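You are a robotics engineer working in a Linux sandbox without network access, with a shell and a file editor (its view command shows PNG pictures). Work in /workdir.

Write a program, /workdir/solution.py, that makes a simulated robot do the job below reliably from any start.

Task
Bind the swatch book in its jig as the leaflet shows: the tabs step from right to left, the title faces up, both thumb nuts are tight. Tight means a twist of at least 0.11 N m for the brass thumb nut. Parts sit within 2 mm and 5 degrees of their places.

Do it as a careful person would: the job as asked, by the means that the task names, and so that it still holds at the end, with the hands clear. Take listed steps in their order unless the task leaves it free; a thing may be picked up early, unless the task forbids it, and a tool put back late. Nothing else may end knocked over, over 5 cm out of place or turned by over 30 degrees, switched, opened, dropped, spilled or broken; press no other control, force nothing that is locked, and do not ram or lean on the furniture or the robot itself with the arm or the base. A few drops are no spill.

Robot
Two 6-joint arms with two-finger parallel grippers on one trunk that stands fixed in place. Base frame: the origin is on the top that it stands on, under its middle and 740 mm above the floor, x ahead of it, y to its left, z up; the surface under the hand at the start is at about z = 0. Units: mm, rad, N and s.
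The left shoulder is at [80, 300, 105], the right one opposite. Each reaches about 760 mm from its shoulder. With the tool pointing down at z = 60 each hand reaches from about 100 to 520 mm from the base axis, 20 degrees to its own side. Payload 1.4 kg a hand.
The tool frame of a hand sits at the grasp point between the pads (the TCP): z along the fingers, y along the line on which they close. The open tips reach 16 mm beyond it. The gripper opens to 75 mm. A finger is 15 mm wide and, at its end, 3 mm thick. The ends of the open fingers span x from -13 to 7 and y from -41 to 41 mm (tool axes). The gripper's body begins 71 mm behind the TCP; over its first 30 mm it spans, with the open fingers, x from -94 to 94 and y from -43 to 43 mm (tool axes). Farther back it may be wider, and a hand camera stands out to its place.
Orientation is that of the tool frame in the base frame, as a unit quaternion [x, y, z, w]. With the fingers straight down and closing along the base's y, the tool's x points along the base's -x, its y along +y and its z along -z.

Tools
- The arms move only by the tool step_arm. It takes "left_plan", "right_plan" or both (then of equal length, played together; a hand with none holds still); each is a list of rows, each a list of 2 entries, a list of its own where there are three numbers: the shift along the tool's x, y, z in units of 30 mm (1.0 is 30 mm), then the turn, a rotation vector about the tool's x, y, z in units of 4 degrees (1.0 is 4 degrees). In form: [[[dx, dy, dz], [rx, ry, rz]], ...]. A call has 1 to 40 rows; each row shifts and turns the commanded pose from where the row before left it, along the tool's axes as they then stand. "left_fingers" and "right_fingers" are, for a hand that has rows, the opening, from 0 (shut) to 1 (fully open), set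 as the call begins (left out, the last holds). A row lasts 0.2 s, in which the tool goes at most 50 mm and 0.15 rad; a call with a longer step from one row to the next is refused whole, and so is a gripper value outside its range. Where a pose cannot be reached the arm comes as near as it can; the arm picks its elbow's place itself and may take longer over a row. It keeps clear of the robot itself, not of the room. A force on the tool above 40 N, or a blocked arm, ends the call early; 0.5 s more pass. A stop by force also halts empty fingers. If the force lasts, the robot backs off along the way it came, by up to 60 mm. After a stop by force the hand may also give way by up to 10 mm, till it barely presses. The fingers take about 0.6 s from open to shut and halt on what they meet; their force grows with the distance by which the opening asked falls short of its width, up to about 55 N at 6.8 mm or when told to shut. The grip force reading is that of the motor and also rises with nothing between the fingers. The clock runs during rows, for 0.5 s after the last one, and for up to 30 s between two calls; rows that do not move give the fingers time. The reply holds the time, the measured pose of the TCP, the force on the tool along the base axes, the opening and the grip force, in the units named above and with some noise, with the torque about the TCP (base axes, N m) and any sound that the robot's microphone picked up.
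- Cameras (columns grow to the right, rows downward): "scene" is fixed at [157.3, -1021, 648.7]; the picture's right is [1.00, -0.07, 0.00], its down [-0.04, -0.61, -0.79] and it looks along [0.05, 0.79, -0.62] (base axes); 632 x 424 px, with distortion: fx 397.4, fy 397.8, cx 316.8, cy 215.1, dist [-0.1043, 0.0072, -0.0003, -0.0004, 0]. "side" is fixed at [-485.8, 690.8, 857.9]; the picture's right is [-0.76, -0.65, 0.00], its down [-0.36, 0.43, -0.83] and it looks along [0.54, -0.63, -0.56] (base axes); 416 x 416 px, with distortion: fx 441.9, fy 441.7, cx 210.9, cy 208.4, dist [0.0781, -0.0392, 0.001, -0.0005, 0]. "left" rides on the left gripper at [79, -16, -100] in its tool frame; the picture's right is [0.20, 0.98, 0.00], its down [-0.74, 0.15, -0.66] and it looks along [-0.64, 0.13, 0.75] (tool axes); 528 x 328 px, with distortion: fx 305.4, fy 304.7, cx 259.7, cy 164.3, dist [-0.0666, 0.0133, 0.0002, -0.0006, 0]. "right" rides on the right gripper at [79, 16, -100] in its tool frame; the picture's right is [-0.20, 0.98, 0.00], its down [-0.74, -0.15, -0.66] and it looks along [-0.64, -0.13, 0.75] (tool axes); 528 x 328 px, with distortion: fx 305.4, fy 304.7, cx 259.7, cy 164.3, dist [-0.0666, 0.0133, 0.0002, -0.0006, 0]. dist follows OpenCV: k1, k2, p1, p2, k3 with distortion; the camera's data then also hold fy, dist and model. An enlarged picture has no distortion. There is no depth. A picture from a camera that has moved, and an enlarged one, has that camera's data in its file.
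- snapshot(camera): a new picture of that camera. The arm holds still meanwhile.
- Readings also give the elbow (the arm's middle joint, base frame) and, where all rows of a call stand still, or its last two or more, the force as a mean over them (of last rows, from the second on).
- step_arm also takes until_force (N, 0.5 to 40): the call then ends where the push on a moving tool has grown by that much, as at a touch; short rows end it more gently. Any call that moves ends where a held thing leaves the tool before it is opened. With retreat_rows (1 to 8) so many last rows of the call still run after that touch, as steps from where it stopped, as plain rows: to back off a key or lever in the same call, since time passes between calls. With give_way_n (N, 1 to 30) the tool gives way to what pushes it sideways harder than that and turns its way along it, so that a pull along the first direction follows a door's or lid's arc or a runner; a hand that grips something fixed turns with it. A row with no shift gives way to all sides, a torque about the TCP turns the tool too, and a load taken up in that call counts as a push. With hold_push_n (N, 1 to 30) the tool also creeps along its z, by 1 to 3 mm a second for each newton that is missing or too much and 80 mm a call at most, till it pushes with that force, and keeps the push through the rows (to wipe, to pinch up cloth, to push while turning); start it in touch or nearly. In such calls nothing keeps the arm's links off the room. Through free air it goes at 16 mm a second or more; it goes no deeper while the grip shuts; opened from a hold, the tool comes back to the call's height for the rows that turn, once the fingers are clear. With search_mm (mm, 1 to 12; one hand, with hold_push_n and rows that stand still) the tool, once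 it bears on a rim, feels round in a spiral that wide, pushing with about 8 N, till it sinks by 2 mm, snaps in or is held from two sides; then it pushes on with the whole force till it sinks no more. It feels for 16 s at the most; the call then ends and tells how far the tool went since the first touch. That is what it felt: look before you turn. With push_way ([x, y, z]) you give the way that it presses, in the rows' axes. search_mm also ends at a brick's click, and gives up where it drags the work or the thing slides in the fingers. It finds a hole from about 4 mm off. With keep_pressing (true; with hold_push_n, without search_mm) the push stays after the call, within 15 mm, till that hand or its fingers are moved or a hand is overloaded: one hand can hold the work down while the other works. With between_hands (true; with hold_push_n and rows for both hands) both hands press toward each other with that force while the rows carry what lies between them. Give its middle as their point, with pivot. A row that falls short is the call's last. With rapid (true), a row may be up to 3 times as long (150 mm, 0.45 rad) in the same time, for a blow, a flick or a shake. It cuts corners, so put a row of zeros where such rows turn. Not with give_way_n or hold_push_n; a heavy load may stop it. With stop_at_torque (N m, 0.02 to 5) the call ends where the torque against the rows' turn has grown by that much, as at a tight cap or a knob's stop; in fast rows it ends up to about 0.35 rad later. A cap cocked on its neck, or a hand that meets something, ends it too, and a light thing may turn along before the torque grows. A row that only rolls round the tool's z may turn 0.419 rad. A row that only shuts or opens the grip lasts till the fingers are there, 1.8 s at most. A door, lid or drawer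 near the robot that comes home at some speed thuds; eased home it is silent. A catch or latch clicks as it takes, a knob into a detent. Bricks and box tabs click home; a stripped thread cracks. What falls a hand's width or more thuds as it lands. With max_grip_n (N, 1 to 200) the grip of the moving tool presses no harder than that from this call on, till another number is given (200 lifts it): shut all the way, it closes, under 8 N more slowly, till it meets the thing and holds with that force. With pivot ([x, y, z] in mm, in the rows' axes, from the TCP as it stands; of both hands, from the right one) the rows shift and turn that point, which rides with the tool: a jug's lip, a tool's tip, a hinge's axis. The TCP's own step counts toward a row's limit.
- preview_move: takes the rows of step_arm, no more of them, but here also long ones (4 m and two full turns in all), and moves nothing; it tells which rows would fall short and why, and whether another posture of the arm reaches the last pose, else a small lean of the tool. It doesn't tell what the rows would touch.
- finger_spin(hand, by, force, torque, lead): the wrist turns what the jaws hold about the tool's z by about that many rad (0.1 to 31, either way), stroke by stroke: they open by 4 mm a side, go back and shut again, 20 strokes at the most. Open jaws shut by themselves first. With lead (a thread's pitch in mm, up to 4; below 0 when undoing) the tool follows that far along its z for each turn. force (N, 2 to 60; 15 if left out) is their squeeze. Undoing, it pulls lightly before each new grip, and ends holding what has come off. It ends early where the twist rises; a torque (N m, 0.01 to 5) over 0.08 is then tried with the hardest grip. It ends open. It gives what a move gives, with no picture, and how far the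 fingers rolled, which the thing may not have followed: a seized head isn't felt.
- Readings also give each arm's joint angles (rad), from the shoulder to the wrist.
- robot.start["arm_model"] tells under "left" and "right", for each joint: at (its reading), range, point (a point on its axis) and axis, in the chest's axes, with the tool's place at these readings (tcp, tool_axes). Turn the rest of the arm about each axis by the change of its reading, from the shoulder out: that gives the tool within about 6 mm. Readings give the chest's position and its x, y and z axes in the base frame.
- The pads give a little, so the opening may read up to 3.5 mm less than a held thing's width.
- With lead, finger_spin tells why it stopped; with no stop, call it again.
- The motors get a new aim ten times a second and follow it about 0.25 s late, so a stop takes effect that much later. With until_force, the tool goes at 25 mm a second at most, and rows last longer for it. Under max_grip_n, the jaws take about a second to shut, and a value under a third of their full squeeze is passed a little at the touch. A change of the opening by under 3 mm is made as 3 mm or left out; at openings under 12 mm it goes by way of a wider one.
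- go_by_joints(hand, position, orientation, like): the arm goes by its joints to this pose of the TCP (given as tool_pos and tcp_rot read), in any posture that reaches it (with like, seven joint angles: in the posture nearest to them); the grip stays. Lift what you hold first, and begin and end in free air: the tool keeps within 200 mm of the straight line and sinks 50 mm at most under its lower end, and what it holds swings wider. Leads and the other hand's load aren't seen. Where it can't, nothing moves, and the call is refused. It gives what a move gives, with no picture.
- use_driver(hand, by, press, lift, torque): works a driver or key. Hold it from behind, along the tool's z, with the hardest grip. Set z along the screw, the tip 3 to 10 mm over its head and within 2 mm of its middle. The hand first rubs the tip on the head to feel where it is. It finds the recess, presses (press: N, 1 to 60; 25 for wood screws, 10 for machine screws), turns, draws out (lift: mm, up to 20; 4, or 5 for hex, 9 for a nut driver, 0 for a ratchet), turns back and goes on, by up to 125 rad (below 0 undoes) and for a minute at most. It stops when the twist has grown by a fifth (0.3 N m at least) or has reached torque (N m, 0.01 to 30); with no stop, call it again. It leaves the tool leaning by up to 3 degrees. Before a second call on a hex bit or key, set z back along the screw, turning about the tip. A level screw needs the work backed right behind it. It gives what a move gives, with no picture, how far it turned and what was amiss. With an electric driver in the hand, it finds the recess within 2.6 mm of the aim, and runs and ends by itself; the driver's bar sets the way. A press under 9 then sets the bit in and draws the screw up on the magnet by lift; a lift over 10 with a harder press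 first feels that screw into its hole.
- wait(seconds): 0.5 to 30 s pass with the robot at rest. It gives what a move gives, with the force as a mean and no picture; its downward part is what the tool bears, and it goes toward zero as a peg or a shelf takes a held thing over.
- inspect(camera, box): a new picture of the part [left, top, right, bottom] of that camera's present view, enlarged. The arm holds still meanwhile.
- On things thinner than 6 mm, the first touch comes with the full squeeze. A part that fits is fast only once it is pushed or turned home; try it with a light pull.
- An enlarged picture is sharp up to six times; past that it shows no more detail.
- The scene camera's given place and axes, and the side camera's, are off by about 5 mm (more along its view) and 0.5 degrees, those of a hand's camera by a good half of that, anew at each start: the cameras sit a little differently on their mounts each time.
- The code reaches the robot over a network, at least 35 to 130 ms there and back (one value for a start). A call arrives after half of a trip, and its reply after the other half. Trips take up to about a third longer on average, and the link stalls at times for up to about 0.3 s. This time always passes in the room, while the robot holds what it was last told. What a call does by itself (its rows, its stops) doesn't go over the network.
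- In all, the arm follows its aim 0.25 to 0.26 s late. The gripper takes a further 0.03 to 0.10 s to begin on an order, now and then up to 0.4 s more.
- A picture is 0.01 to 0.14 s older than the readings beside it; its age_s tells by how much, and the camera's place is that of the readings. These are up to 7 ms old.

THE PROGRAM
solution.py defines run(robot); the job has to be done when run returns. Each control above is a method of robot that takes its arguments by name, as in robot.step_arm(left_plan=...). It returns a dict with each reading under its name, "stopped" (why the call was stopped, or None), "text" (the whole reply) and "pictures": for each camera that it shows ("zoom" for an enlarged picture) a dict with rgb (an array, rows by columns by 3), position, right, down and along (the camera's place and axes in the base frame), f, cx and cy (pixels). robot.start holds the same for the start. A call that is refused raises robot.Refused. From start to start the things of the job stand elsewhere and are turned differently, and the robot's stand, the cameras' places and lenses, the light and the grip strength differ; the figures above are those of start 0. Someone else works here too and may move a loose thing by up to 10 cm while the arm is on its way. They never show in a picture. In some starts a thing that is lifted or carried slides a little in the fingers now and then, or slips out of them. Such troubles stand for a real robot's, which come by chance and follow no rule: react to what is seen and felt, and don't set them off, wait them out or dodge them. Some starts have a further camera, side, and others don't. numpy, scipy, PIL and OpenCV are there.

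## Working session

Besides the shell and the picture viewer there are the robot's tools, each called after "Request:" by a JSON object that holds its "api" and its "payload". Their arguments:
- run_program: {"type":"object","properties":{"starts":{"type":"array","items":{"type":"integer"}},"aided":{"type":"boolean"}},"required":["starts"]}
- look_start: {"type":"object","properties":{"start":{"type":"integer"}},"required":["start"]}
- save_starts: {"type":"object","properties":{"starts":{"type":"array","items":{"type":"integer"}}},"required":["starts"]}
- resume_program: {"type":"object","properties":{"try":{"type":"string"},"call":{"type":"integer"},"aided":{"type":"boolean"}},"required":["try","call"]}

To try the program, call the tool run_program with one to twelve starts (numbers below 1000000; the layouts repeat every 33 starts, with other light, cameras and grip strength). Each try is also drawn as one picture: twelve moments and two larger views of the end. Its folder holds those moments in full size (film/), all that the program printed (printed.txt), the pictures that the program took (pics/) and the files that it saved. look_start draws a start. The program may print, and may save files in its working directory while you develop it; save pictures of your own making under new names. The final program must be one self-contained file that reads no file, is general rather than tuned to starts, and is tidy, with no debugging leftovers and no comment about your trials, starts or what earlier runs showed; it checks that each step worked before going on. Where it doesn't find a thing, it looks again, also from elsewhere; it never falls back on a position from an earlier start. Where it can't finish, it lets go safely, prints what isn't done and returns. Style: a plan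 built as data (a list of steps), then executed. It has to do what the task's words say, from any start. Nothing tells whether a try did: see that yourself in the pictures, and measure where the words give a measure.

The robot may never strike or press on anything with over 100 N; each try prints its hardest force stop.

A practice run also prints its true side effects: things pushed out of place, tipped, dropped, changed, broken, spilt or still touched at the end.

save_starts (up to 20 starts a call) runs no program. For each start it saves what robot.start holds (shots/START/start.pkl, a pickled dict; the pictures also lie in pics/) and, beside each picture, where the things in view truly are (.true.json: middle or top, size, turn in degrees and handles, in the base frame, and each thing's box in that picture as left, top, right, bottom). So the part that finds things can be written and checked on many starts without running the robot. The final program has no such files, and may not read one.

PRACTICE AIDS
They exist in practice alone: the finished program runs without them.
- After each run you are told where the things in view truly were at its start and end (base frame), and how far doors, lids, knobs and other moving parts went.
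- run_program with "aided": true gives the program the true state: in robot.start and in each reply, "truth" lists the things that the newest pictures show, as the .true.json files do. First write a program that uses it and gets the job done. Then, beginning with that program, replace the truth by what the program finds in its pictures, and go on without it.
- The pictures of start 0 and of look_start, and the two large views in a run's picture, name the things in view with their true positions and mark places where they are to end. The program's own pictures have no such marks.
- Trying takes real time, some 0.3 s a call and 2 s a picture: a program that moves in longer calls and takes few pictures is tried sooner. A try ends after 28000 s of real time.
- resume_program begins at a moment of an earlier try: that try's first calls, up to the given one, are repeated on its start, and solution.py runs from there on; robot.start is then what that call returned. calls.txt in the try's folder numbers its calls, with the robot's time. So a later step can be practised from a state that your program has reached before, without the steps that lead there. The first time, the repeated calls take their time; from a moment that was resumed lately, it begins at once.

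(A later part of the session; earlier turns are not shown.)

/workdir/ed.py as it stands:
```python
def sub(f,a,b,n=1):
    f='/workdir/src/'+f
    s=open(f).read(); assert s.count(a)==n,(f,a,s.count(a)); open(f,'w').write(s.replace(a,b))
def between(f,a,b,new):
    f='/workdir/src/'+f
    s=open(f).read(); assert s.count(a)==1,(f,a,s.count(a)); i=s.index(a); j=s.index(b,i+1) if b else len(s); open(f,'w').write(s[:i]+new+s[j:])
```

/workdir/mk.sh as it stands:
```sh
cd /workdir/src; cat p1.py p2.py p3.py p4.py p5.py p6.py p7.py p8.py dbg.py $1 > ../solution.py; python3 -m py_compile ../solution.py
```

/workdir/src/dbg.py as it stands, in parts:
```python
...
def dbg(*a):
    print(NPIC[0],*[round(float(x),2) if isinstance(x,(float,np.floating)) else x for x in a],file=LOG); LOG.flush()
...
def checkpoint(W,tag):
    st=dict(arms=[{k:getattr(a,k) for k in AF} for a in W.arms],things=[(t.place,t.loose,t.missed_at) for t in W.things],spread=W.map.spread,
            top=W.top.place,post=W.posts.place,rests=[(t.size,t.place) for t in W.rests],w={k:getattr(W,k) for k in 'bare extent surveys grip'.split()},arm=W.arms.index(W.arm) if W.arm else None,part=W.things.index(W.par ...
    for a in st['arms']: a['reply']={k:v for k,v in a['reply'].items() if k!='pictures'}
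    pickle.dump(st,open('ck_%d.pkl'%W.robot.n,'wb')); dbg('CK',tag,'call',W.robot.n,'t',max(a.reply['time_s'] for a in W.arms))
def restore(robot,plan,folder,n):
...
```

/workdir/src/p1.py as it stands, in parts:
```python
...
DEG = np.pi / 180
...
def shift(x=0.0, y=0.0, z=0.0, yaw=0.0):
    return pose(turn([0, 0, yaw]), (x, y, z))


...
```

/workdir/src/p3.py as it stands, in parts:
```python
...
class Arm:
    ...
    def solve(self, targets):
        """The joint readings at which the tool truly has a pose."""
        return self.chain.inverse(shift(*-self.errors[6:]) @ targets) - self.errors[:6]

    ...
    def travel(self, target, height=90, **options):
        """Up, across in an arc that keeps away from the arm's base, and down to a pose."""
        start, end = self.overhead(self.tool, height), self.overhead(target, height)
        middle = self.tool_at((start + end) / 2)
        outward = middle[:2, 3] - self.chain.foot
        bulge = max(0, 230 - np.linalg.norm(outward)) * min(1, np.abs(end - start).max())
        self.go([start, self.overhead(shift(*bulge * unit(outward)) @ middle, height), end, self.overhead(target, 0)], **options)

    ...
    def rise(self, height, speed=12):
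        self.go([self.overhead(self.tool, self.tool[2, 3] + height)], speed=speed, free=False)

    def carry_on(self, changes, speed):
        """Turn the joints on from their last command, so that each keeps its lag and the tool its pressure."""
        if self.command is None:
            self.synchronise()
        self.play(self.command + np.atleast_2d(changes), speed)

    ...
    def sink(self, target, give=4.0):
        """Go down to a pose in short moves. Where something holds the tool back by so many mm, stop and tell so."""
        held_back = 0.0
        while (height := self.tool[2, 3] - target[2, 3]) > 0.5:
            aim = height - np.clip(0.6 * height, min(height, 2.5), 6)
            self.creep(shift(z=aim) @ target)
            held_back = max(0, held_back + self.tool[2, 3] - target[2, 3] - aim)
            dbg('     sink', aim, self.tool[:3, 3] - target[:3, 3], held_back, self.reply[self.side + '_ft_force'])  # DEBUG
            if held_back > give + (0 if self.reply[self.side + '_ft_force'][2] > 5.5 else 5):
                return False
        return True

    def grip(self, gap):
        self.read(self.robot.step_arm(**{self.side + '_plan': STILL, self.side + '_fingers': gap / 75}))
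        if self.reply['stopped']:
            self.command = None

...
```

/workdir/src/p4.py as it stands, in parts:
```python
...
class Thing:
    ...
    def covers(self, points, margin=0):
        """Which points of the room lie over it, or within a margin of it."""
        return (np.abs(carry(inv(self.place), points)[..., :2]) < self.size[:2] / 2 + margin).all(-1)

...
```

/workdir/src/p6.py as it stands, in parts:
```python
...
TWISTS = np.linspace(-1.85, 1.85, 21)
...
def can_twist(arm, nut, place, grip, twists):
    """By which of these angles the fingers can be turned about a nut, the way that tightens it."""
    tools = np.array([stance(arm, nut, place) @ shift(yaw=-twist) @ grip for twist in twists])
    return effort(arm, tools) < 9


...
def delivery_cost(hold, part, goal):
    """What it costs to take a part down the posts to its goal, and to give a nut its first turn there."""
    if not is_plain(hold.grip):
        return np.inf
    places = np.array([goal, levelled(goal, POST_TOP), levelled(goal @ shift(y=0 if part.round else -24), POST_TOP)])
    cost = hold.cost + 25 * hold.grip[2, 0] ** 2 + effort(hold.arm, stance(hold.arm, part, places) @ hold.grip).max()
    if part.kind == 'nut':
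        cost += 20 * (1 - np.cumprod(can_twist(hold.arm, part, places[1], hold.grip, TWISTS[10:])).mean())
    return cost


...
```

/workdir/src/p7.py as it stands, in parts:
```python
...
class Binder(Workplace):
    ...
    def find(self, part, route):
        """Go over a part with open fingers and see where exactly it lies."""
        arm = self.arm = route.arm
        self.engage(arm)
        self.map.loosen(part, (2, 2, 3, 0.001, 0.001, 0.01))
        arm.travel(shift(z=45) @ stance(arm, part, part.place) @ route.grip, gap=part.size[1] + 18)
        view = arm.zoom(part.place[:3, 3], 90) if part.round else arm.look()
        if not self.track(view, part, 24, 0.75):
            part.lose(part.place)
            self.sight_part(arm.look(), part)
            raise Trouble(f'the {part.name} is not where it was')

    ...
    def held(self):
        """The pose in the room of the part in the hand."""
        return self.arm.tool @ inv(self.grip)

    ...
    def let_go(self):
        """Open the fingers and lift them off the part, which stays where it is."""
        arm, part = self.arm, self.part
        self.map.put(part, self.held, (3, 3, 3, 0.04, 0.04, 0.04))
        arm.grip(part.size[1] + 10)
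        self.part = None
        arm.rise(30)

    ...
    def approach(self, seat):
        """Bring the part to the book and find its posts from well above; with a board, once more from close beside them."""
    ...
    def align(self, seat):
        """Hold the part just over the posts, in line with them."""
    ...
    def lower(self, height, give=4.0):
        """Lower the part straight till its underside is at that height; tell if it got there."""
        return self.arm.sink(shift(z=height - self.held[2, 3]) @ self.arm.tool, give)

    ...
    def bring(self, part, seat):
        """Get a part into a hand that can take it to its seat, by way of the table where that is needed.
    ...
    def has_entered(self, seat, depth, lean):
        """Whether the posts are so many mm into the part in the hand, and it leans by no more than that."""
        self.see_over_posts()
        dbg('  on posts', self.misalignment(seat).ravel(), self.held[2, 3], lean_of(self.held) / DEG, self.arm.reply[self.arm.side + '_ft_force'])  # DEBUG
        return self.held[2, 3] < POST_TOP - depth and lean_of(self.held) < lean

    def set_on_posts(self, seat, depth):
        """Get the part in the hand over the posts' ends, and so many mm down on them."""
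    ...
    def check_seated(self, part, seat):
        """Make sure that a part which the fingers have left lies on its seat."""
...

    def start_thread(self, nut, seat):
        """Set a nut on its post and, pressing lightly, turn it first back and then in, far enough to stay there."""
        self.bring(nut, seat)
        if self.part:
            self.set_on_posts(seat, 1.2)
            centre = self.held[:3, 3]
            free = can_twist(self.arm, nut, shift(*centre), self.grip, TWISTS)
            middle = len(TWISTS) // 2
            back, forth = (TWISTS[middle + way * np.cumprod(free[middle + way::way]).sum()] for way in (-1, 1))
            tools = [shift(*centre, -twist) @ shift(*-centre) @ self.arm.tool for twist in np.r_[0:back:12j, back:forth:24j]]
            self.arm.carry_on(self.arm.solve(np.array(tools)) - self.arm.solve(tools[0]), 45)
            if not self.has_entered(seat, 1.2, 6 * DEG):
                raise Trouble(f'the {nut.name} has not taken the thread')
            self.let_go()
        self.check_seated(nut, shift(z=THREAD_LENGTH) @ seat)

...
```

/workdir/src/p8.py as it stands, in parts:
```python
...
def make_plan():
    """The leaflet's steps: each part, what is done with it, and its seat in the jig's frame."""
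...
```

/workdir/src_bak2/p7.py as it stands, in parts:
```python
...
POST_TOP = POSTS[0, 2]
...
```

```bash
cd /workdir && grep -v -E "seen|CK" runs/035_start53/log.txt | cut -c1-170 | awk '!/settle|hold/ || n++<0' | head -120
```

```text
0 route orange board [ 674.95 -324.55   11.99    0.06    0.02   47.47] right x-60 yaw180 tilt43 roll0 [ 328. -396.  -75.] t 655.5
0   track orange board [ 0.38  3.61 -7.13  0.01  1.26 -0.57] 0.99 134 s18 sd [3.77 3.38 4.52] [0.41 0.06 0.16] 3 True
1   track orange board [ 3.61  4.42 -2.54  0.14  0.24  0.41] 0.82 112 s18 sd [1.27 1.3  1.61] [0.52 0.07 0.1 ] 3 True
2   track orange board [ 0.54  0.2  -0.44 -0.03  0.02  0.07] 0.90 123 s1 sd [0.75 0.59 0.76] [0.41 0.06 0.1 ] 3 True
3      sink 4.17 [ 0.68  0.5  10.43] 6.26 [-1.0, -0.1, 2.1]
3      sink 4.43 [ 1.6  -0.02  5.36] 7.19 [2.5, -1.9, 2.1]
3      sink 2.14 [-0.24  0.61  1.67] 6.72 [2.4, -2.0, 2.0]
3      sink 0.0 [0.21 0.3  1.96] 8.68 [2.2, -1.2, 2.7]
3   down [-0.38  0.05  0.13] [2.2, -1.2, 2.7] [ 674.92 -321.86   11.99]
3   gap 43.0
4      sink 26.05 [ 0.75  1.33 26.04] 0 [0.3, 0.1, 2.7]
4      sink 20.04 [ 1.34 -0.09 26.11] 6.06 [-2.2, 2.7, 10.8]
4   set [-11.37   0.62  -8.44] [-2.2, 2.7, 10.8]
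4 route orange board [ 329.62 -396.12    0.      0.      0.    -74.84] right x13 yaw180 tilt-0 roll0 None t 698.9
4   track orange board [-2.52  4.1   1.21  0.08  0.17  6.32] 1.00 85 s8 sd [5.22 5.17 3.49] [0.18 0.08 0.33] 3 True
5   track orange board [-1.71 -0.41  0.   -0.04 -0.01  0.24] 1.00 98 s5 sd [0.85 0.78 0.7 ] [0.1  0.05 0.2 ] 1 True
6   track orange board [ 0.07 -0.24  0.08  0.   -0.07  0.07] 0.99 104 s1 sd [0.49 0.45 0.42] [0.1  0.05 0.18] 1 True
7      sink 6.97 [-0.13  0.24  7.45] 0.48 [-0.3, -1.6, 2.2]
7      sink 2.98 [0.49 0.42 4.63] 2.13 [-0.6, -0.8, 5.1]
7      sink 1.85 [0.56 0.34 4.56] 4.84 [-0.4, -1.0, 5.4]
7      sink 1.83 [0.48 0.34 4.49] 7.5 [1.2, -1.3, 9.7]
7   down [ 0.15  0.57 -1.99] [1.2, -1.3, 9.7] [ 331.74 -392.64    0.01]
7   gap 43.0
7   lookout [-48 -72] [24.44 17.94 18.03 23.93] 7.73
7   track top of the stack [ 6.01  1.94  1.69  0.32  0.37 -1.06] 0.87 94 s13 sd [2.75 2.74 1.73] [0.23 0.16 0.3 ] 3 True
8   lookout [-40 -60] [18.82 12.23 11.38 17.53] 7.0
8   track top of the stack [ 0.71 -0.51  0.06 -0.1   0.01  0.01] 0.87 85 s3 sd [0.73 0.75 0.71] [0.22 0.14 0.28] 2 True
9   track posts [-0.26 -0.24 -0.17 -0.02  0.    0.16] 0.75 24 s0 sd [0.77 0.77 0.49] [0.32 0.45 0.44] 1 False
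10   track posts [ 0.08 -0.1  -0.03  0.01  0.   -0.09] 0.91 29 s0 sd [0.77 0.77 0.49] [0.45 0.44 0.37] 1 True
11   lookout [-24 -24] [10.39] 3.81
11   track posts [-1.35 -0.43 -0.58 -0.11  0.06  0.08] 0.66 21 s2 sd [0.98 0.99 0.84] [0.39 0.41 0.72] 1 False
12      sink 6.08 [-0.14 -0.15  5.51] 0 [0.2, -1.2, 2.1]
12      sink 2.2 [-0.74  0.17  2.53] 0.33 [-0.1, -2.1, 2.1]
12      sink 0.03 [-0.34  0.43  0.41] 0.71 [0.0, -0.9, 3.8]
12   on posts [-0.75  0.38 -0.61  0.53] 45.24 0.16 [0.0, -0.9, 3.8]
12      sink 8.74 [-0.03  0.15  8.22] 0 [-0.3, -0.7, 3.0]
12      sink 3.29 [-0.41 -0.14  3.44] 0.15 [0.6, -0.2, 2.3]
12      sink 0.94 [-0.42  0.01  0.67] 0 [-0.9, -0.7, 2.5]
12      sink 0.0 [-0.61 -0.04 -1.2 ] 0 [0.3, 0.1, 2.4]
12   rel [-1.25  0.43 -1.29  0.38] -1.19 [0.3, 0.1, 2.4]
12   track orange board [ 0.9  -0.33 -0.1  -0.75  1.01 -0.74] 0.82 74 s5 sd [2.16 2.14 1.49] [0.15 0.07 0.32] 2 True
13   seated [ 0.69  0.11  0.1  -0.6   0.89 -0.59]
13 route red board [241.21 -42.67  11.99  -0.01  -0.    39.76] right x-13 yaw180 tilt-0 roll0 None t 755.3
13   track red board [ 0.2   5.36  1.96  0.18 -0.14  0.24] 0.94 114 s4 sd [3.08 2.92 3.42] [0.15 0.05 0.27] 2 True
14   track red board [-0.46 -0.6   0.42  0.   -0.11 -0.14] 0.94 117 s3 sd [0.88 0.73 0.74] [0.12 0.05 0.18] 1 True
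15      sink 5.6 [-0.52 -0.12  4.56] 0 [1.1, -0.3, 3.4]
15      sink 1.82 [-0.19  0.25  2.56] 0.73 [0.4, -0.6, 2.9]
15      sink 0.06 [-0.73  0.1   0.71] 1.39 [0.4, -1.0, 4.1]
15      sink 0.0 [-0.32  0.44 -0.31] 1.08 [0.7, -0.3, 2.7]
15   down [-0.04  0.55  2.11] [0.7, -0.3, 2.7] [239.35 -40.85  12.02]
15   gap 43.0
15   lookout [-24 -72] [27.44 21.78 15.88 21.12] 7.0
15   track top of the stack [ 3.29 -1.3  -1.68 -0.28  0.31 -0.78] 0.87 92 s6 sd [2.55 2.54 1.81] [0.28 0.19 0.33] 3 True
16   lookout [-16 -64] [21.69 15.9  12.59 18.07] 6.24
16   track top of the stack [-1.3   0.12 -0.22 -0.03  0.05  0.31] 0.88 88 s6 sd [0.74 0.74 0.72] [0.22 0.16 0.28] 2 True
17   track posts [-0.82 -0.15 -0.24 -0.04  0.01  0.22] 1.00 32 s1 sd [0.77 0.77 0.5 ] [0.32 0.45 0.44] 1 True
18   track posts [ 0.38  0.38  0.28  0.04 -0.05  0.18] 1.00 32 s1 sd [0.53 0.6  0.48] [0.4  0.32 0.35] 1 True
19   lookout [  0 -24] [10.3] 3.13
19   track posts [-1.14 -0.77 -0.57 -0.14  0.1   0.13] 1.00 32 s2 sd [0.97 0.97 0.89] [0.4  0.32 0.71] 1 True
20      sink 5.32 [0.13 0.44 4.52] 0 [1.0, -1.3, 2.2]
20      sink 1.81 [-0.79  0.15  1.99] 0.18 [0.1, -1.2, 1.3]
20      sink 0.0 [-0.07  0.32  0.4 ] 0.58 [0.4, -0.2, 2.0]
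20   on posts [0.15 0.44 0.15 0.44] 45.25 0.09 [0.4, -0.2, 2.0]
20      sink 3.65 [0.07 0.19 3.11] 0 [0.4, -0.8, 2.1]
20      sink 0.61 [-0.99 -0.46 -0.64] 0 [1.7, -1.1, 2.4]
20   rel [-0.83 -0.02 -0.89 -0.08] -0.64 [1.7, -1.1, 2.4]
20   track red board [-1.95  0.64  3.04 -0.34  1.2  -0.01] 0.74 89 s10 sd [1.99 1.99 1.4 ] [0.18 0.06 0.28] 2 True
21   seated [-0.95  0.43  1.66 -0.39  1.09 -0.02]
21 route white board [ 620.98 -519.29   11.81    0.07    0.01   48.67] right x-25 yaw-168 tilt42 roll-13 [ 328. -396.  -60.] t 809.0
21   track white board [-1.17  2.46  2.13 -0.63  0.73 -0.36] 0.97 112 s10 sd [4.22 3.18 4.45] [0.49 0.05 0.16] 1 True
22   track white board [ 5.41  1.57 -3.17 -0.3   0.27  0.32] 0.83 114 s31 sd [1.39 1.02 1.49] [0.39 0.06 0.09] 3 True
23   track white board [ 0.76  0.48 -0.21  0.02  0.08  0.03] 0.88 120 s3 sd [0.9  0.61 0.94] [0.38 0.06 0.07] 3 True
24      sink 1.94 [-0.36 -0.26  3.17] 1.23 [9.6, -8.6, 0.4]
24      sink 0.67 [-0.47 -0.18  3.12] 3.68 [9.2, -9.3, 2.3]
24      sink 0.62 [-0.74 -0.07  3.34] 6.4 [9.1, -7.7, 2.6]
24      sink 0.84 [-0.74 -0.07  3.23] 8.79 [8.7, -8.8, 2.8]
24   down [-0.63  0.17 -1.47] [8.7, -8.8, 2.8] [ 619.47 -515.81   12.  ]
24   gap 42.3
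25      sink 19.69 [-1.81 -0.28 22.07] 2.39 [-0.7, 0.0, 5.0]
25 TEXT right ['stopped in row 3 (right hand): the held thing left the tool; the commanded pose is now the measured one'] [ 0.15 -0.01  2.39  0.67  2.39  0.99] [0.16 0.01
25 TROUBLE white board 0 the right arm was stopped: stopped in row 3 (right hand): the held thing left the tool; the commanded pose is now the measured one
25 route white board [ 316.75 -396.07   -0.01    0.     -0.    -55.62] right x-13 yaw180 tilt-0 roll0 None t 857.6
25   track white board [-1.16 -6.67 -0.5  -0.21  0.04 -0.59] 1.00 116 s5 sd [3.19 3.32 3.47] [0.15 0.06 0.27] 2 True
26   track white board [-0.92 -0.62  0.42 -0.12  0.01  0.3 ] 0.98 120 s8 sd [0.87 0.75 0.69] [0.12 0.05 0.17] 1 True
27   track white board [-0.25  0.07  0.35 -0.08  0.    0.06] 0.98 120 s2 sd [0.52 0.43 0.42] [0.12 0.05 0.16] 1 True
28      sink 7.49 [ 0.08 -0.21  7.3 ] 0 [-0.7, -0.5, 2.3]
28      sink 2.92 [-0.87  0.03  4.23] 1.31 [1.4, -2.4, 6.1]
28      sink 1.69 [-0.79  0.03  4.24] 3.86 [-0.5, -2.7, 7.6]
28   down [ 0.47 -0.64 -1.74] [-0.5, -2.7, 7.6] [ 311.94 -397.69    0.01]
28   gap 43.0
28   lookout [-24 -72] [26.88 22.06 16.8  21.09] 7.11
29   track top of the stack [ 2.6   0.97  0.83  0.24  0.39 -0.75] 0.81 92 s5 sd [3.14 3.02 1.69] [0.23 0.18 0.28] 3 True
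30   lookout [-16 -64] [20.96 16.12 13.07 17.38] 6.27
31   track top of the stack [-0.59 -0.19  0.32 -0.03  0.23  0.09] 0.87 88 s2 sd [0.66 0.68 0.65] [0.22 0.17 0.27] 2 True
32   track posts [ 0.3   0.66  0.31  0.05 -0.01 -0.39] 1.00 32 s1 sd [0.77 0.77 0.49] [0.3  0.45 0.42] 1 True
33   track posts [ 0.44  0.56  0.45  0.07 -0.07  0.3 ] 1.00 32 s2 sd [0.52 0.6  0.47] [0.38 0.32 0.34] 1 True
34   lookout [  0 -24] [10.05] 3.14
34   track posts [-0.85 -0.18  0.08 -0.02  0.06  0.11] 1.00 32 s1 sd [0.97 0.97 0.89] [0.38 0.32 0.69] 1 True
37      sink 4.99 [0.3  0.36 5.47] 0.49 [0.9, -0.6, 2.0]
37      sink 2.19 [-0.29 -0.13  1.8 ] 0.1 [1.5, -1.0, 2.1]
37      sink 0.0 [0.18 0.13 0.1 ] 0.2 [0.3, -0.3, 2.5]
37   on posts [0.32 0.15 0.47 0.3 ] 44.78 0.44 [0.3, -0.3, 2.5]
37      sink 3.31 [0.04 0.05 3.11] 0 [0.4, 0.1, 2.5]
37      sink 0.61 [-0.5  -0.17  0.51] 0 [1.0, -1.1, 2.3]
37      sink 0.0 [-0.2   0.17 -0.6 ] 0 [-0.2, -1.4, 2.0]
37   rel [0.24 0.34 0.08 0.18] -0.59 [-0.2, -1.4, 2.0]
37   track white board [ 0.81  0.57 -0.02 -0.19  0.58 -0.43] 0.88 103 s1 sd [2.03 2.02 1.41] [0.16 0.06 0.26] 2 True
38   seated [ 0.54  0.43  0.03 -0.18  0.53 -0.33]
38 route front cover [261.18 207.23  11.98  -0.01  -0.02  39.68] right x-13 yaw180 tilt24 roll0 None t 916.0
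38   track front cover [ 2.21  5.16  7.78  0.54 -0.71  0.03] 0.98 130 s6 sd [3.56 3.69 4.15] [0.28 0.06 0.25] 3 True
39   track front cover [-1.22  1.15  0.05  0.06  0.01  0.09] 0.97 134 s4 sd [0.85 1.   1.12] [0.22 0.05 0.17] 1 True
40      sink 13.12 [-1.07  0.37 11.27] 0 [1.6, 4.1, 1.7]
40      sink 5.27 [-0.23  1.65  9.31] 4.03 [4.1, 6.4, 1.9]
40      sink 3.72 [-0.57 -2.05  1.77] 2.08 [1.7, 4.6, 1.0]
40      sink 0.0 [-0.02  0.14  1.58] 3.66 [3.7, 5.4, 1.8]
40      sink 0.0 [-0.42 -1.26 -2.2 ] 1.46 [1.7, 4.1, 1.0]
40   down [ 2.66 -0.7   3.19] [1.7, 4.1, 1.0] [260.53 208.83  12.02]
40   gap 43.0
40   lookout [-32 -60] [27.99 18.58 18.86 24.6 ] 6.04
40   track top of the stack [ 4.22 -1.95 -3.64 -0.53  0.44 -0.73] 0.97 106 s12 sd [2.49 2.88 2.23] [0.4  0.22 0.28] 2 True
```

Request:
{"api": "resume_program", "payload": {"try": "034_start33", "call": 480}}

```text
start 33: the program ran to its end; ended at 1657 s after 276 calls; force stops 0; side effects: none; picture: runs/036_start33/film.png
truly, at the start (base frame, mm): black swatch board middle [169.0, -523.0, 14.0], turned -177.0 degrees; purple swatch board middle [241.0, 141.0, 14.0], turned 169.0 degrees; blue swatch board middle [349.0, -447.0, 14.0], turned 2.0 degrees; teal swatch board middle [415.0, 94.0, 14.0], turned -10.0 degrees; green swatch board middle [169.0, -437.0, 14.0], turned -179.0 degrees; yellow swatch board middle [257.0, 226.0, 14.0], turned 171.0 degrees; orange swatch board middle [350.0, -533.0, 14.0], turned -1.0 degrees; red swatch board middle [221.0, 45.0, 14.0], turned -13.0 degrees; white swatch board middle [171.0, -621.0, 14.0], turned 0.0 degrees; brown front cover middle [433.0, 184.0, 14.0], turned -13.0 degrees; silver washer middle [350.0, 25.0, 14.0],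 turned -101.0 degrees; silver washer middle [301.0, -613.0, 14.0], turned -89.0 degrees; brass thumb nut middle [517.0, -100.0, 6.0], turned -174.0 degrees; brass thumb nut middle [510.0, -355.0, 6.0], turned -109.0 degrees; back cover middle [264.0, -220.0, 30.0], turned -90.0 degrees; slatted rest middle [328.0, 118.0, 6.0], turned -101.0 degrees
truly, at the end (base frame, mm): black swatch board middle [264.0, -220.0, 12.0], turned -91.0 degrees; purple swatch board middle [264.0, -219.0, 15.0], turned -90.0 degrees; blue swatch board middle [264.0, -220.0, 18.0], turned -90.0 degrees; teal swatch board middle [264.0, -219.0, 21.0], turned -91.0 degrees; green swatch board middle [263.0, -220.0, 24.0], turned -91.0 degrees; yellow swatch board middle [264.0, -220.0, 27.0], turned -91.0 degrees; orange swatch board middle [264.0, -220.0, 30.0], turned -91.0 degrees; red swatch board middle [264.0, -220.0, 33.0], turned -91.0 degrees; white swatch board middle [264.0, -220.0, 36.0], turned -91.0 degrees; brown front cover middle [270.0, -220.0, 39.0], turned -91.0 degrees; silver washer middle [279.0, -260.0, 43.0], turned -132.0 degrees; silver washer middle [280.0, -180.0, 43.0], turned -13.0 degrees; brass thumb nut middle [280.0, -260.0, 51.0], turned 170.0 degrees; brass thumb nut middle [280.0, -180.0, 51.0], turned -101.0 degrees; slatted rest middle [247.0, -535.0, 6.0], turned -80.0 degrees; green furniture middle [220.0, 675.0, 6.0], turned -2.0 degrees
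first nut, attempt 1: the right arm was stopped: stopped in row 18 (right hand): the held thing left the tool; the commanded pose is now the measured one
The book is bound.
```

```bash
cd /workdir && grep -v -E "seen|CK|line|  nut|stroke" runs/036_start33/log.txt | cut -c1-170 | head -90; grep -E "line" runs/036_start33/log.txt | sed 's/.* z //; s/sag.*//' | tr '\n' ' '
```

```text
0 route first nut [ 528.81 -356.04   -0.07    0.01    0.      2.66] right x0 yaw0 tilt8 roll0 None t 926.5
0   track first nut [-5.42 -2.02 -2.47  0.08  0.41  0.17] 0.95 80 s2 sd [4.19 5.49 3.98] [0.22 0.1  0.38] 2 True
1   track first nut [-0.48  1.76  0.58  0.01  0.12 -3.26] 0.96 81 s4 sd [1.02 1.13 1.16] [0.22 0.07 0.24] 1 True
2   track first nut [-0.18  0.3  -0.08  0.09  0.14 -0.84] 0.98 82 s1 sd [0.51 0.55 0.58] [0.2  0.07 0.22] 1 True
3   track first nut [-0.25  0.16  0.07  0.04  0.14  0.03] 0.99 83 s1 sd [0.46 0.52 0.55] [0.19 0.07 0.2 ] 1 True
4      sink 0.23 [-0.19  0.74  2.36] 2.14 [-0.3, -0.6, 1.4]
4      sink 0.0 [ 1.17 -0.38 -0.87] 1.27 [3.1, -1.7, 2.3]
4   down [-1.56 -0.24 -2.44] [3.1, -1.7, 2.3] [ 525.72 -358.48    0.  ]
4   gap 18.2
4   lookout [ 0 12] [16.23 20.51] 2.03
4   hold [ 0.04  0.22 -0.73 -0.14 -2.92 -0.  ] 1.00 48 18.2
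4   track top of the stack [-2.52  1.19  0.   -0.32  0.43  0.04] 0.95 107 s4 sd [2.62 2.92 1.59] [0.09 0.23 0.2 ] 1 True
5   track posts [-0.81  0.81  0.27  0.08  0.03 -0.18] 1.00 32 s2 sd [0.73 0.81 0.39] [0.22 0.48 0.35] 1 True
6   settle [-2.49 -1.91] 51.21
6   settle [1.34 1.34] 54.63
6   settle [ 0.14 -0.  ] 52.62
6   hold [-0.13  0.   -0.13 -0.11  0.37  0.  ] 0.98 46 18.2
6   track top of the stack [ 0.55  0.04  0.26 -0.11  0.06 -0.02] 0.98 125 s1 sd [0.77 0.92 0.66] [0.08 0.16 0.12] 1 True
7      sink 3.17 [ 0.98 -0.33  5.13] 1.97 [0.1, -1.5, 2.9]
7      sink 2.05 [ 1.19 -0.19  4.59] 4.5 [2.2, 0.0, 6.2]
7   hold [-0.16  0.05 -0.35  0.11 -2.14  0.  ] 0.98 47 18.2
7   track top of the stack [-0.18  0.23 -0.16  0.02  0.08 -0.1 ] 0.98 123 s3 sd [0.46 0.55 0.39] [0.08 0.14 0.11] 1 True
8   on posts [1.57 0.52] 49.11 1.46 [2.2, 0.0, 6.2]
8 TEXT right ['stopped in row 18 (right hand): the held thing left the tool; the commanded pose is now the measured one'] [ 0.51 -0.04  2.08  1.03  1.3  -1.26] [0.43 0.01
8 TROUBLE first nut 0 the right arm was stopped: stopped in row 18 (right hand): the held thing left the tool; the commanded pose is now the measured one
8 round first nut [ 293.19 -181.1     6.84] 1.0 84 [ 293.25 -180.86   21.41]
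8 route first nut [ 292.65 -181.17   20.98   -0.94   -1.97    4.85] right x0 yaw0 tilt-0 roll0 None t 986.6
8   track first nut [ 1.86 -1.33 27.05  1.06  2.43 -0.5 ] 0.95 61 s47 sd [3.17 3.23 3.98] [0.26 0.08 0.44] 4 False
9   track first nut [ 2.02 -0.1  -3.69 -0.73 -0.38 -0.23] 0.92 77 s3 sd [2.85 3.09 2.25] [0.08 0.21 0.32] 1 True
10   seated [ 0.35  0.5  -0.68 -0.26 -0.05 -0.07]
10 sweep x0 yaw0 tilt-0 roll0 -1.85 1.85
35 TEXT right ['stopped in row 6 (right hand): the torque grew by the amount asked; the commanded pose is now the measured one'] [ 0.63  0.03  2.04  1.12  1.53 -1.24] [ 0
36 TEXT right ['stopped in row 10 (right hand): the torque grew by the amount asked; the commanded pose is now the measured one'] [ 0.65 -0.01  2.08  1.11  1.55 -1.39] [ 
37 route second nut [ 538.5  -103.69   -0.15    0.01    0.02   14.42] right x0 yaw0 tilt16 roll0 None t 1304.1
37   track second nut [-6.01  5.56 -0.96 -0.    0.57 -2.01] 0.96 81 s3 sd [4.19 5.22 4.36] [0.27 0.06 0.34] 2 True
38   track second nut [-1.19  2.9   1.44 -0.23 -0.05 -2.02] 0.96 81 s8 sd [1.1  1.31 1.36] [0.29 0.06 0.23] 1 True
39   track second nut [-0.09 -0.41  0.91 -0.05  0.08  0.36] 0.99 83 s3 sd [0.58 0.66 0.7 ] [0.25 0.05 0.21] 1 True
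40   track second nut [-0.31 -0.25  0.2  -0.09  0.08  2.36] 0.99 83 s2 sd [0.49 0.58 0.63] [0.24 0.05 0.19] 1 True
41   down [-1.51  1.7  -2.2 ] [8.5, 3.5, 1.6] [ 534.59 -102.08    0.01]
41   gap 18.2
41   lookout [0 8] [16.16 21.21] 1.7
41   hold [-0.53  0.29 -0.5  -0.18 -1.16  0.  ] 1.00 47 18.2
41   track top of the stack [ 3.67  7.01 -0.2   0.36 -0.19 -1.09] 0.94 142 s9 sd [2.59 3.22 2.  ] [0.09 0.21 0.17] 3 True
42   track posts [ 0.49 -0.1  -0.04 -0.01 -0.   -0.19] 1.00 32 s1 sd [0.72 0.82 0.41] [0.22 0.48 0.34] 1 True
43   settle [-0.66 -0.54] 53.05
43   settle [0.71 1.3 ] 53.77
43   settle [-0.23 -0.68] 54.32
43   hold [-0.55  0.06 -0.39  0.03  0.76 -0.  ] 1.00 47 18.2
43   track top of the stack [-1.22 -0.7  -0.11 -0.13 -0.06  0.2 ] 0.97 139 s7 sd [0.63 0.89 0.66] [0.08 0.18 0.13] 1 True
44   settle [-0.96 -0.16] 54.0
44   settle [-0.37 -0.04] 53.35
44   hold [ 0.03  0.01  0.03 -0.08 -0.01  0.  ] 0.96 44 18.2
44   track top of the stack [-0.16 -0.08 -0.06 -0.04 -0.02  0.02] 0.96 137 s0 sd [0.41 0.59 0.43] [0.07 0.15 0.12] 1 True
45      sink 3.56 [-0.69 -0.04  5.57] 2.01 [-0.3, -1.9, 4.5]
45      sink 2.23 [-0.49  0.27  5.56] 5.34 [-1.4, -1.0, 7.5]
45   hold [-0.18  0.   -0.13 -0.05  0.34 -0.  ] 1.00 46 18.2
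45   track top of the stack [-0.31 -0.16  0.03  0.    0.01  0.02] 0.98 139 s1 sd [0.37 0.54 0.39] [0.07 0.14 0.11] 1 True
46   on posts [-0.57 -0.21] 49.94 0.35 [-1.4, -1.0, 7.5]
46   hold [-2.77  0.48  2.2  -0.65  0.09  0.  ] 1.00 43 18.2
47   track top of the stack [ 0.33 -1.75  0.01 -0.04 -0.14  0.24] 1.00 66 s2 sd [1.64 2.25 1.49] [0.63 0.24 0.26] 1 True
48   on posts [-1.68 -6.08] 45.15 1.95 [-4.0, -1.8, 4.3]
48   track second nut [ 5.78 -2.   -2.83  0.23  1.22 -0.56] 0.80 67 s19 sd [1.97 1.97 1.21] [0.36 0.12 0.31] 2 True
49   seated [ 3.52 -0.91 -1.86  0.41  1.07 -0.23]
49 sweep x0 yaw0 tilt-0 roll0 -1.85 1.85
72 TEXT right ['stopped in row 10 (right hand): the torque grew by the amount asked; the commanded pose is now the measured one'] [ 0.3  -0.01  2.08  1.11  1.54 -0.84] [-
73 TEXT right ['stopped in row 4 (right hand): the torque grew by the amount asked; the commanded pose is now the measured one'] [ 0.36 -0.14  2.2   1.13  1.55 -1.61] [ 0
48.88  48.88  48.88  48.36  47.79  47.57  47.09  46.84  46.57  45.96  45.49  45.01  45.89  45.06  48.86  48.55  48.34  47.82  47.82  47.43  46.94  46.44  45.88  45.6  44.97  44.77  
```

```bash
cd /workdir && cat > /tmp/e.py <<'E'
import sys; sys.path.insert(0,'/workdir')
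from ed import *
sub('p3.py',"> 5.5 else 5)","> 5.5 else 10)")
sub('p6.py',"        cost += 20 * (1 - np.cumprod","        cost += 130 * max(0, abs(hold.grip[2, 0]) - 0.03) + 20 * (1 - np.cumprod")
sub('p7.py','''        arm.travel(shift(z=45) @ stance''','''        hover = max(45, POST_TOP + 35 - part.place[2, 3]) if self.jig.covers(part.place[:3, 3], 20) else 45
        arm.travel(shift(z=hover) @ stance''')
between('p7.py','    def start_thread','        self.check_seated(nut, shift(z=THREAD','''    def first_turn(self, nut):
        """Turn the nut in the hand about its axis, keeping it lightly pressed on its post."""
        arm, centre = self.arm, self.held[:3, 3]
        twist = TWISTS[10:][np.cumprod(can_twist(arm, nut, shift(*centre), self.grip, TWISTS[11:])).sum()]
        twist = min(twist, 0.15 / max(abs(self.grip[2, 0]), 0.01))
        path = arm.solve(np.array([shift(*centre, -angle) @ shift(*-centre) @ arm.tool for angle in np.linspace(0, twist, 18)]))
        arm.carry_on(path[1:] - path[0], 45)

    def start_thread(self, nut, seat):
        """Set a nut on its post and turn it in far enough to stay there."""
        self.bring(nut, seat)
        if self.part:
            self.set_on_posts(seat, 1.0)
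            checkpoint(self, 'onpost')  # DEBUG
            self.first_turn(nut)
            self.has_entered(seat, 1.2, 6 * DEG)  # DEBUG
            self.let_go()
''')
E
python3 /tmp/e.py; cat > src/e24.py <<'E'
def run(robot):
    plan=make_plan(); W=restore(robot,plan,'034_start33',480)
    nut,_,seat=plan[12]
    W.bring(nut,seat)
    for k,(dx,dy) in enumerate([(0,0),(0,2),(0,-2),(2,0),(-2,0),(0,3.2),(0,-3.2),(0,0)]):
        if k in(0,4): W.approach(seat)
        W.align(seat@shift(dx,dy)); W.lower(POST_TOP-7); dbg('OFFSET',dx,dy); W.has_entered(seat,1,1)
        if k<7:
            W.arm.rise(12,speed=6); dbg('LIFTED'); W.has_entered(seat,1,1)
    checkpoint(W,'onpost')
    W.first_turn(nut); dbg('TURNED'); W.has_entered(seat,1,1)
    W.arm.rise(12,speed=6); dbg('LIFTED'); W.has_entered(seat,1,1)
E
sh mk.sh e24.py
```

```text
(no output)
```

Request:
{"api": "resume_program", "payload": {"try": "034_start33", "call": 480}}

```text
start 33: the program crashed; ended at 1054 s after 88 calls; force stops 0; side effects: swatch back was pushed out of place; swatch nut1 is still touched; picture: runs/037_start33/film.png
truly, at the start (base frame, mm): black swatch board middle [169.0, -523.0, 14.0], turned -177.0 degrees; purple swatch board middle [241.0, 141.0, 14.0], turned 169.0 degrees; blue swatch board middle [349.0, -447.0, 14.0], turned 2.0 degrees; teal swatch board middle [415.0, 94.0, 14.0], turned -10.0 degrees; green swatch board middle [169.0, -437.0, 14.0], turned -179.0 degrees; yellow swatch board middle [257.0, 226.0, 14.0], turned 171.0 degrees; orange swatch board middle [350.0, -533.0, 14.0], turned -1.0 degrees; red swatch board middle [221.0, 45.0, 14.0], turned -13.0 degrees; white swatch board middle [171.0, -621.0, 14.0], turned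 0.0 degrees; brown front cover middle [433.0, 184.0, 14.0], turned -13.0 degrees; silver washer middle [350.0, 25.0, 14.0], turned -101.0 degrees; silver washer middle [301.0, -613.0, 14.0], turned -89.0 degrees; brass thumb nut middle [517.0, -100.0, 6.0], turned -174.0 degrees; brass thumb nut middle [510.0, -355.0, 6.0], turned -109.0 degrees; back cover middle [264.0, -220.0, 30.0], turned -90.0 degrees; slatted rest middle [328.0, 118.0, 6.0], turned -101.0 degrees
truly, at the end (base frame, mm): black swatch board middle [275.0, -220.0, 40.0], turned -90.0 degrees; purple swatch board middle [275.0, -219.0, 43.0], turned -90.0 degrees; blue swatch board middle [275.0, -220.0, 46.0], turned -90.0 degrees; teal swatch board middle [275.0, -219.0, 49.0], turned -90.0 degrees; green swatch board middle [275.0, -220.0, 52.0], turned -90.0 degrees; yellow swatch board middle [274.0, -219.0, 55.0], turned -90.0 degrees; orange swatch board middle [274.0, -219.0, 57.0], turned -90.0 degrees; red swatch board middle [274.0, -219.0, 60.0], turned -90.0 degrees; white swatch board middle [274.0, -219.0, 63.0], turned -90.0 degrees; brown front cover middle [280.0, -220.0, 67.0], turned -90.0 degrees; silver washer middle [290.0, -260.0, 70.0], turned -136.0 degrees; silver washer middle [290.0, -180.0, 71.0], turned -11.0 degrees; brass thumb nut middle [517.0, -100.0, 6.0], turned -174.0 degrees; brass thumb nut middle [291.0, -180.0, 84.0], turned -78.0 degrees; back cover middle [275.0, -220.0, 57.0], turned -90.0 degrees; green furniture middle [220.0, 675.0, 6.0], turned -2.0 degrees
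Traceback (most recent call last):
  File "solution.py", line 1654, in run
    if k in(0,4): W.approach(seat)
                  ~~~~~~~~~~^^^^^^
  File "solution.py", line 1294, in approach
    raise Trouble('the posts are not clear to see')
<run_path>.Trouble: the posts are not clear to see
```

```bash
cd /workdir && grep -E "route|OFFSET|LIFTED|TURNED|on posts|TEXT|CK" runs/037_start33/log.txt | cut -c1-170; tail -12 runs/037_start33/log.txt | cut -c1-170; grep hold runs/037_start33/log.txt | awk '{gsub(/[][]/," "); x+=$3; z+=$5; printf "%.1f,%.1f ",x,z}'
```

```text
0 route first nut [ 528.81 -356.04   -0.07    0.01    0.      2.66] right x0 yaw0 tilt8 roll0 [ 408. -300.    0.] t 926.5
4 route first nut [ 408.04 -300.22    0.     -0.     -0.   -179.88] right x0 yaw0 tilt-0 roll0 None t 965.0
10 OFFSET 0 0
11   on posts [0.88 0.54] 48.91 1.17 [2.2, -0.2, 7.5]
11 LIFTED
12   on posts [2.35 0.64] 54.45 1.17 [-1.7, -1.6, -4.2]
13 OFFSET 0 2
14   on posts [1.12 0.49] 49.89 0.75 [4.5, 1.6, 11.0]
14 LIFTED
15   on posts [1.4  0.43] 56.47 0.93 [-0.4, -1.3, -6.4]
16 OFFSET 0 -2
17   on posts [0.36 1.17] 49.49 1.36 [2.2, -0.8, 6.6]
17 LIFTED
18   on posts [-0.9  -0.73] 53.5 2.48 [0.9, -1.0, -5.7]
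19 OFFSET 2 0
20   on posts [1.18 0.16] 48.57 0.44 [0.3, -0.8, 6.7]
20 LIFTED
21   on posts [ 0.79 -0.2 ] 55.64 0.68 [-0.6, -1.6, -5.8]
19   track top of the stack [ 2.27 -1.42  0.17 -0.31 -0.17 -0.28] 0.98 124 s20 sd [0.6  0.72 0.52] [0.08 0.13 0.12] 1 True
20   on posts [1.18 0.16] 48.57 0.44 [0.3, -0.8, 6.7]
20 LIFTED
20   hold [-0.    0.   -0.01 -0.11 -0.13  0.  ] 1.00 43 18.2
20   track top of the stack [ 2.86  1.78  3.83  0.65 -0.22 -0.12] 0.79 100 s160 sd [0.5 0.6 0.4] [0.18 0.18 0.22] 2 False
21   on posts [ 0.79 -0.2 ] 55.64 0.68 [-0.6, -1.6, -5.8]
21   lookout [ 0 12] [15.91 20.12] 2.32
21   hold [ 0.16 -0.06  0.16  0.16  0.09 -0.  ] 1.00 44 18.2
21   track top of the stack [-7.66  6.    0.18  0.09  0.38 -1.15] 0.71 84 s41 sd [1.52 1.61 0.58] [0.16 0.2  0.26] 3 False
22   hold [ 0.06 -0.01  0.05  0.1  -0.05 -0.  ] 1.00 44 18.2
22   track top of the stack [-8.36  4.96  1.52 -0.46  0.6  -1.05] 0.73 87 s10 sd [4.62 5.16 3.83] [0.18 0.33 0.34] 4 True
23   track posts [-0.35 -0.52 -0.07 -0.03 -0.04  0.37] 0.41 13 s1 sd [0.75 0.84 0.47] [0.26 0.57 0.43] 1 False
-0.5,-0.6 -0.7,-1.2 -0.7,-1.3 -1.4,-1.1 -1.4,-1.1 -1.4,-1.1 -1.4,-1.1 -1.3,-1.0 -1.3,-1.0 -1.6,-1.5 -1.6,-1.6 -1.4,-1.4 -1.6,-1.6 -1.6,-1.7 -1.5,-1.5 -1.4,-1.4 
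```

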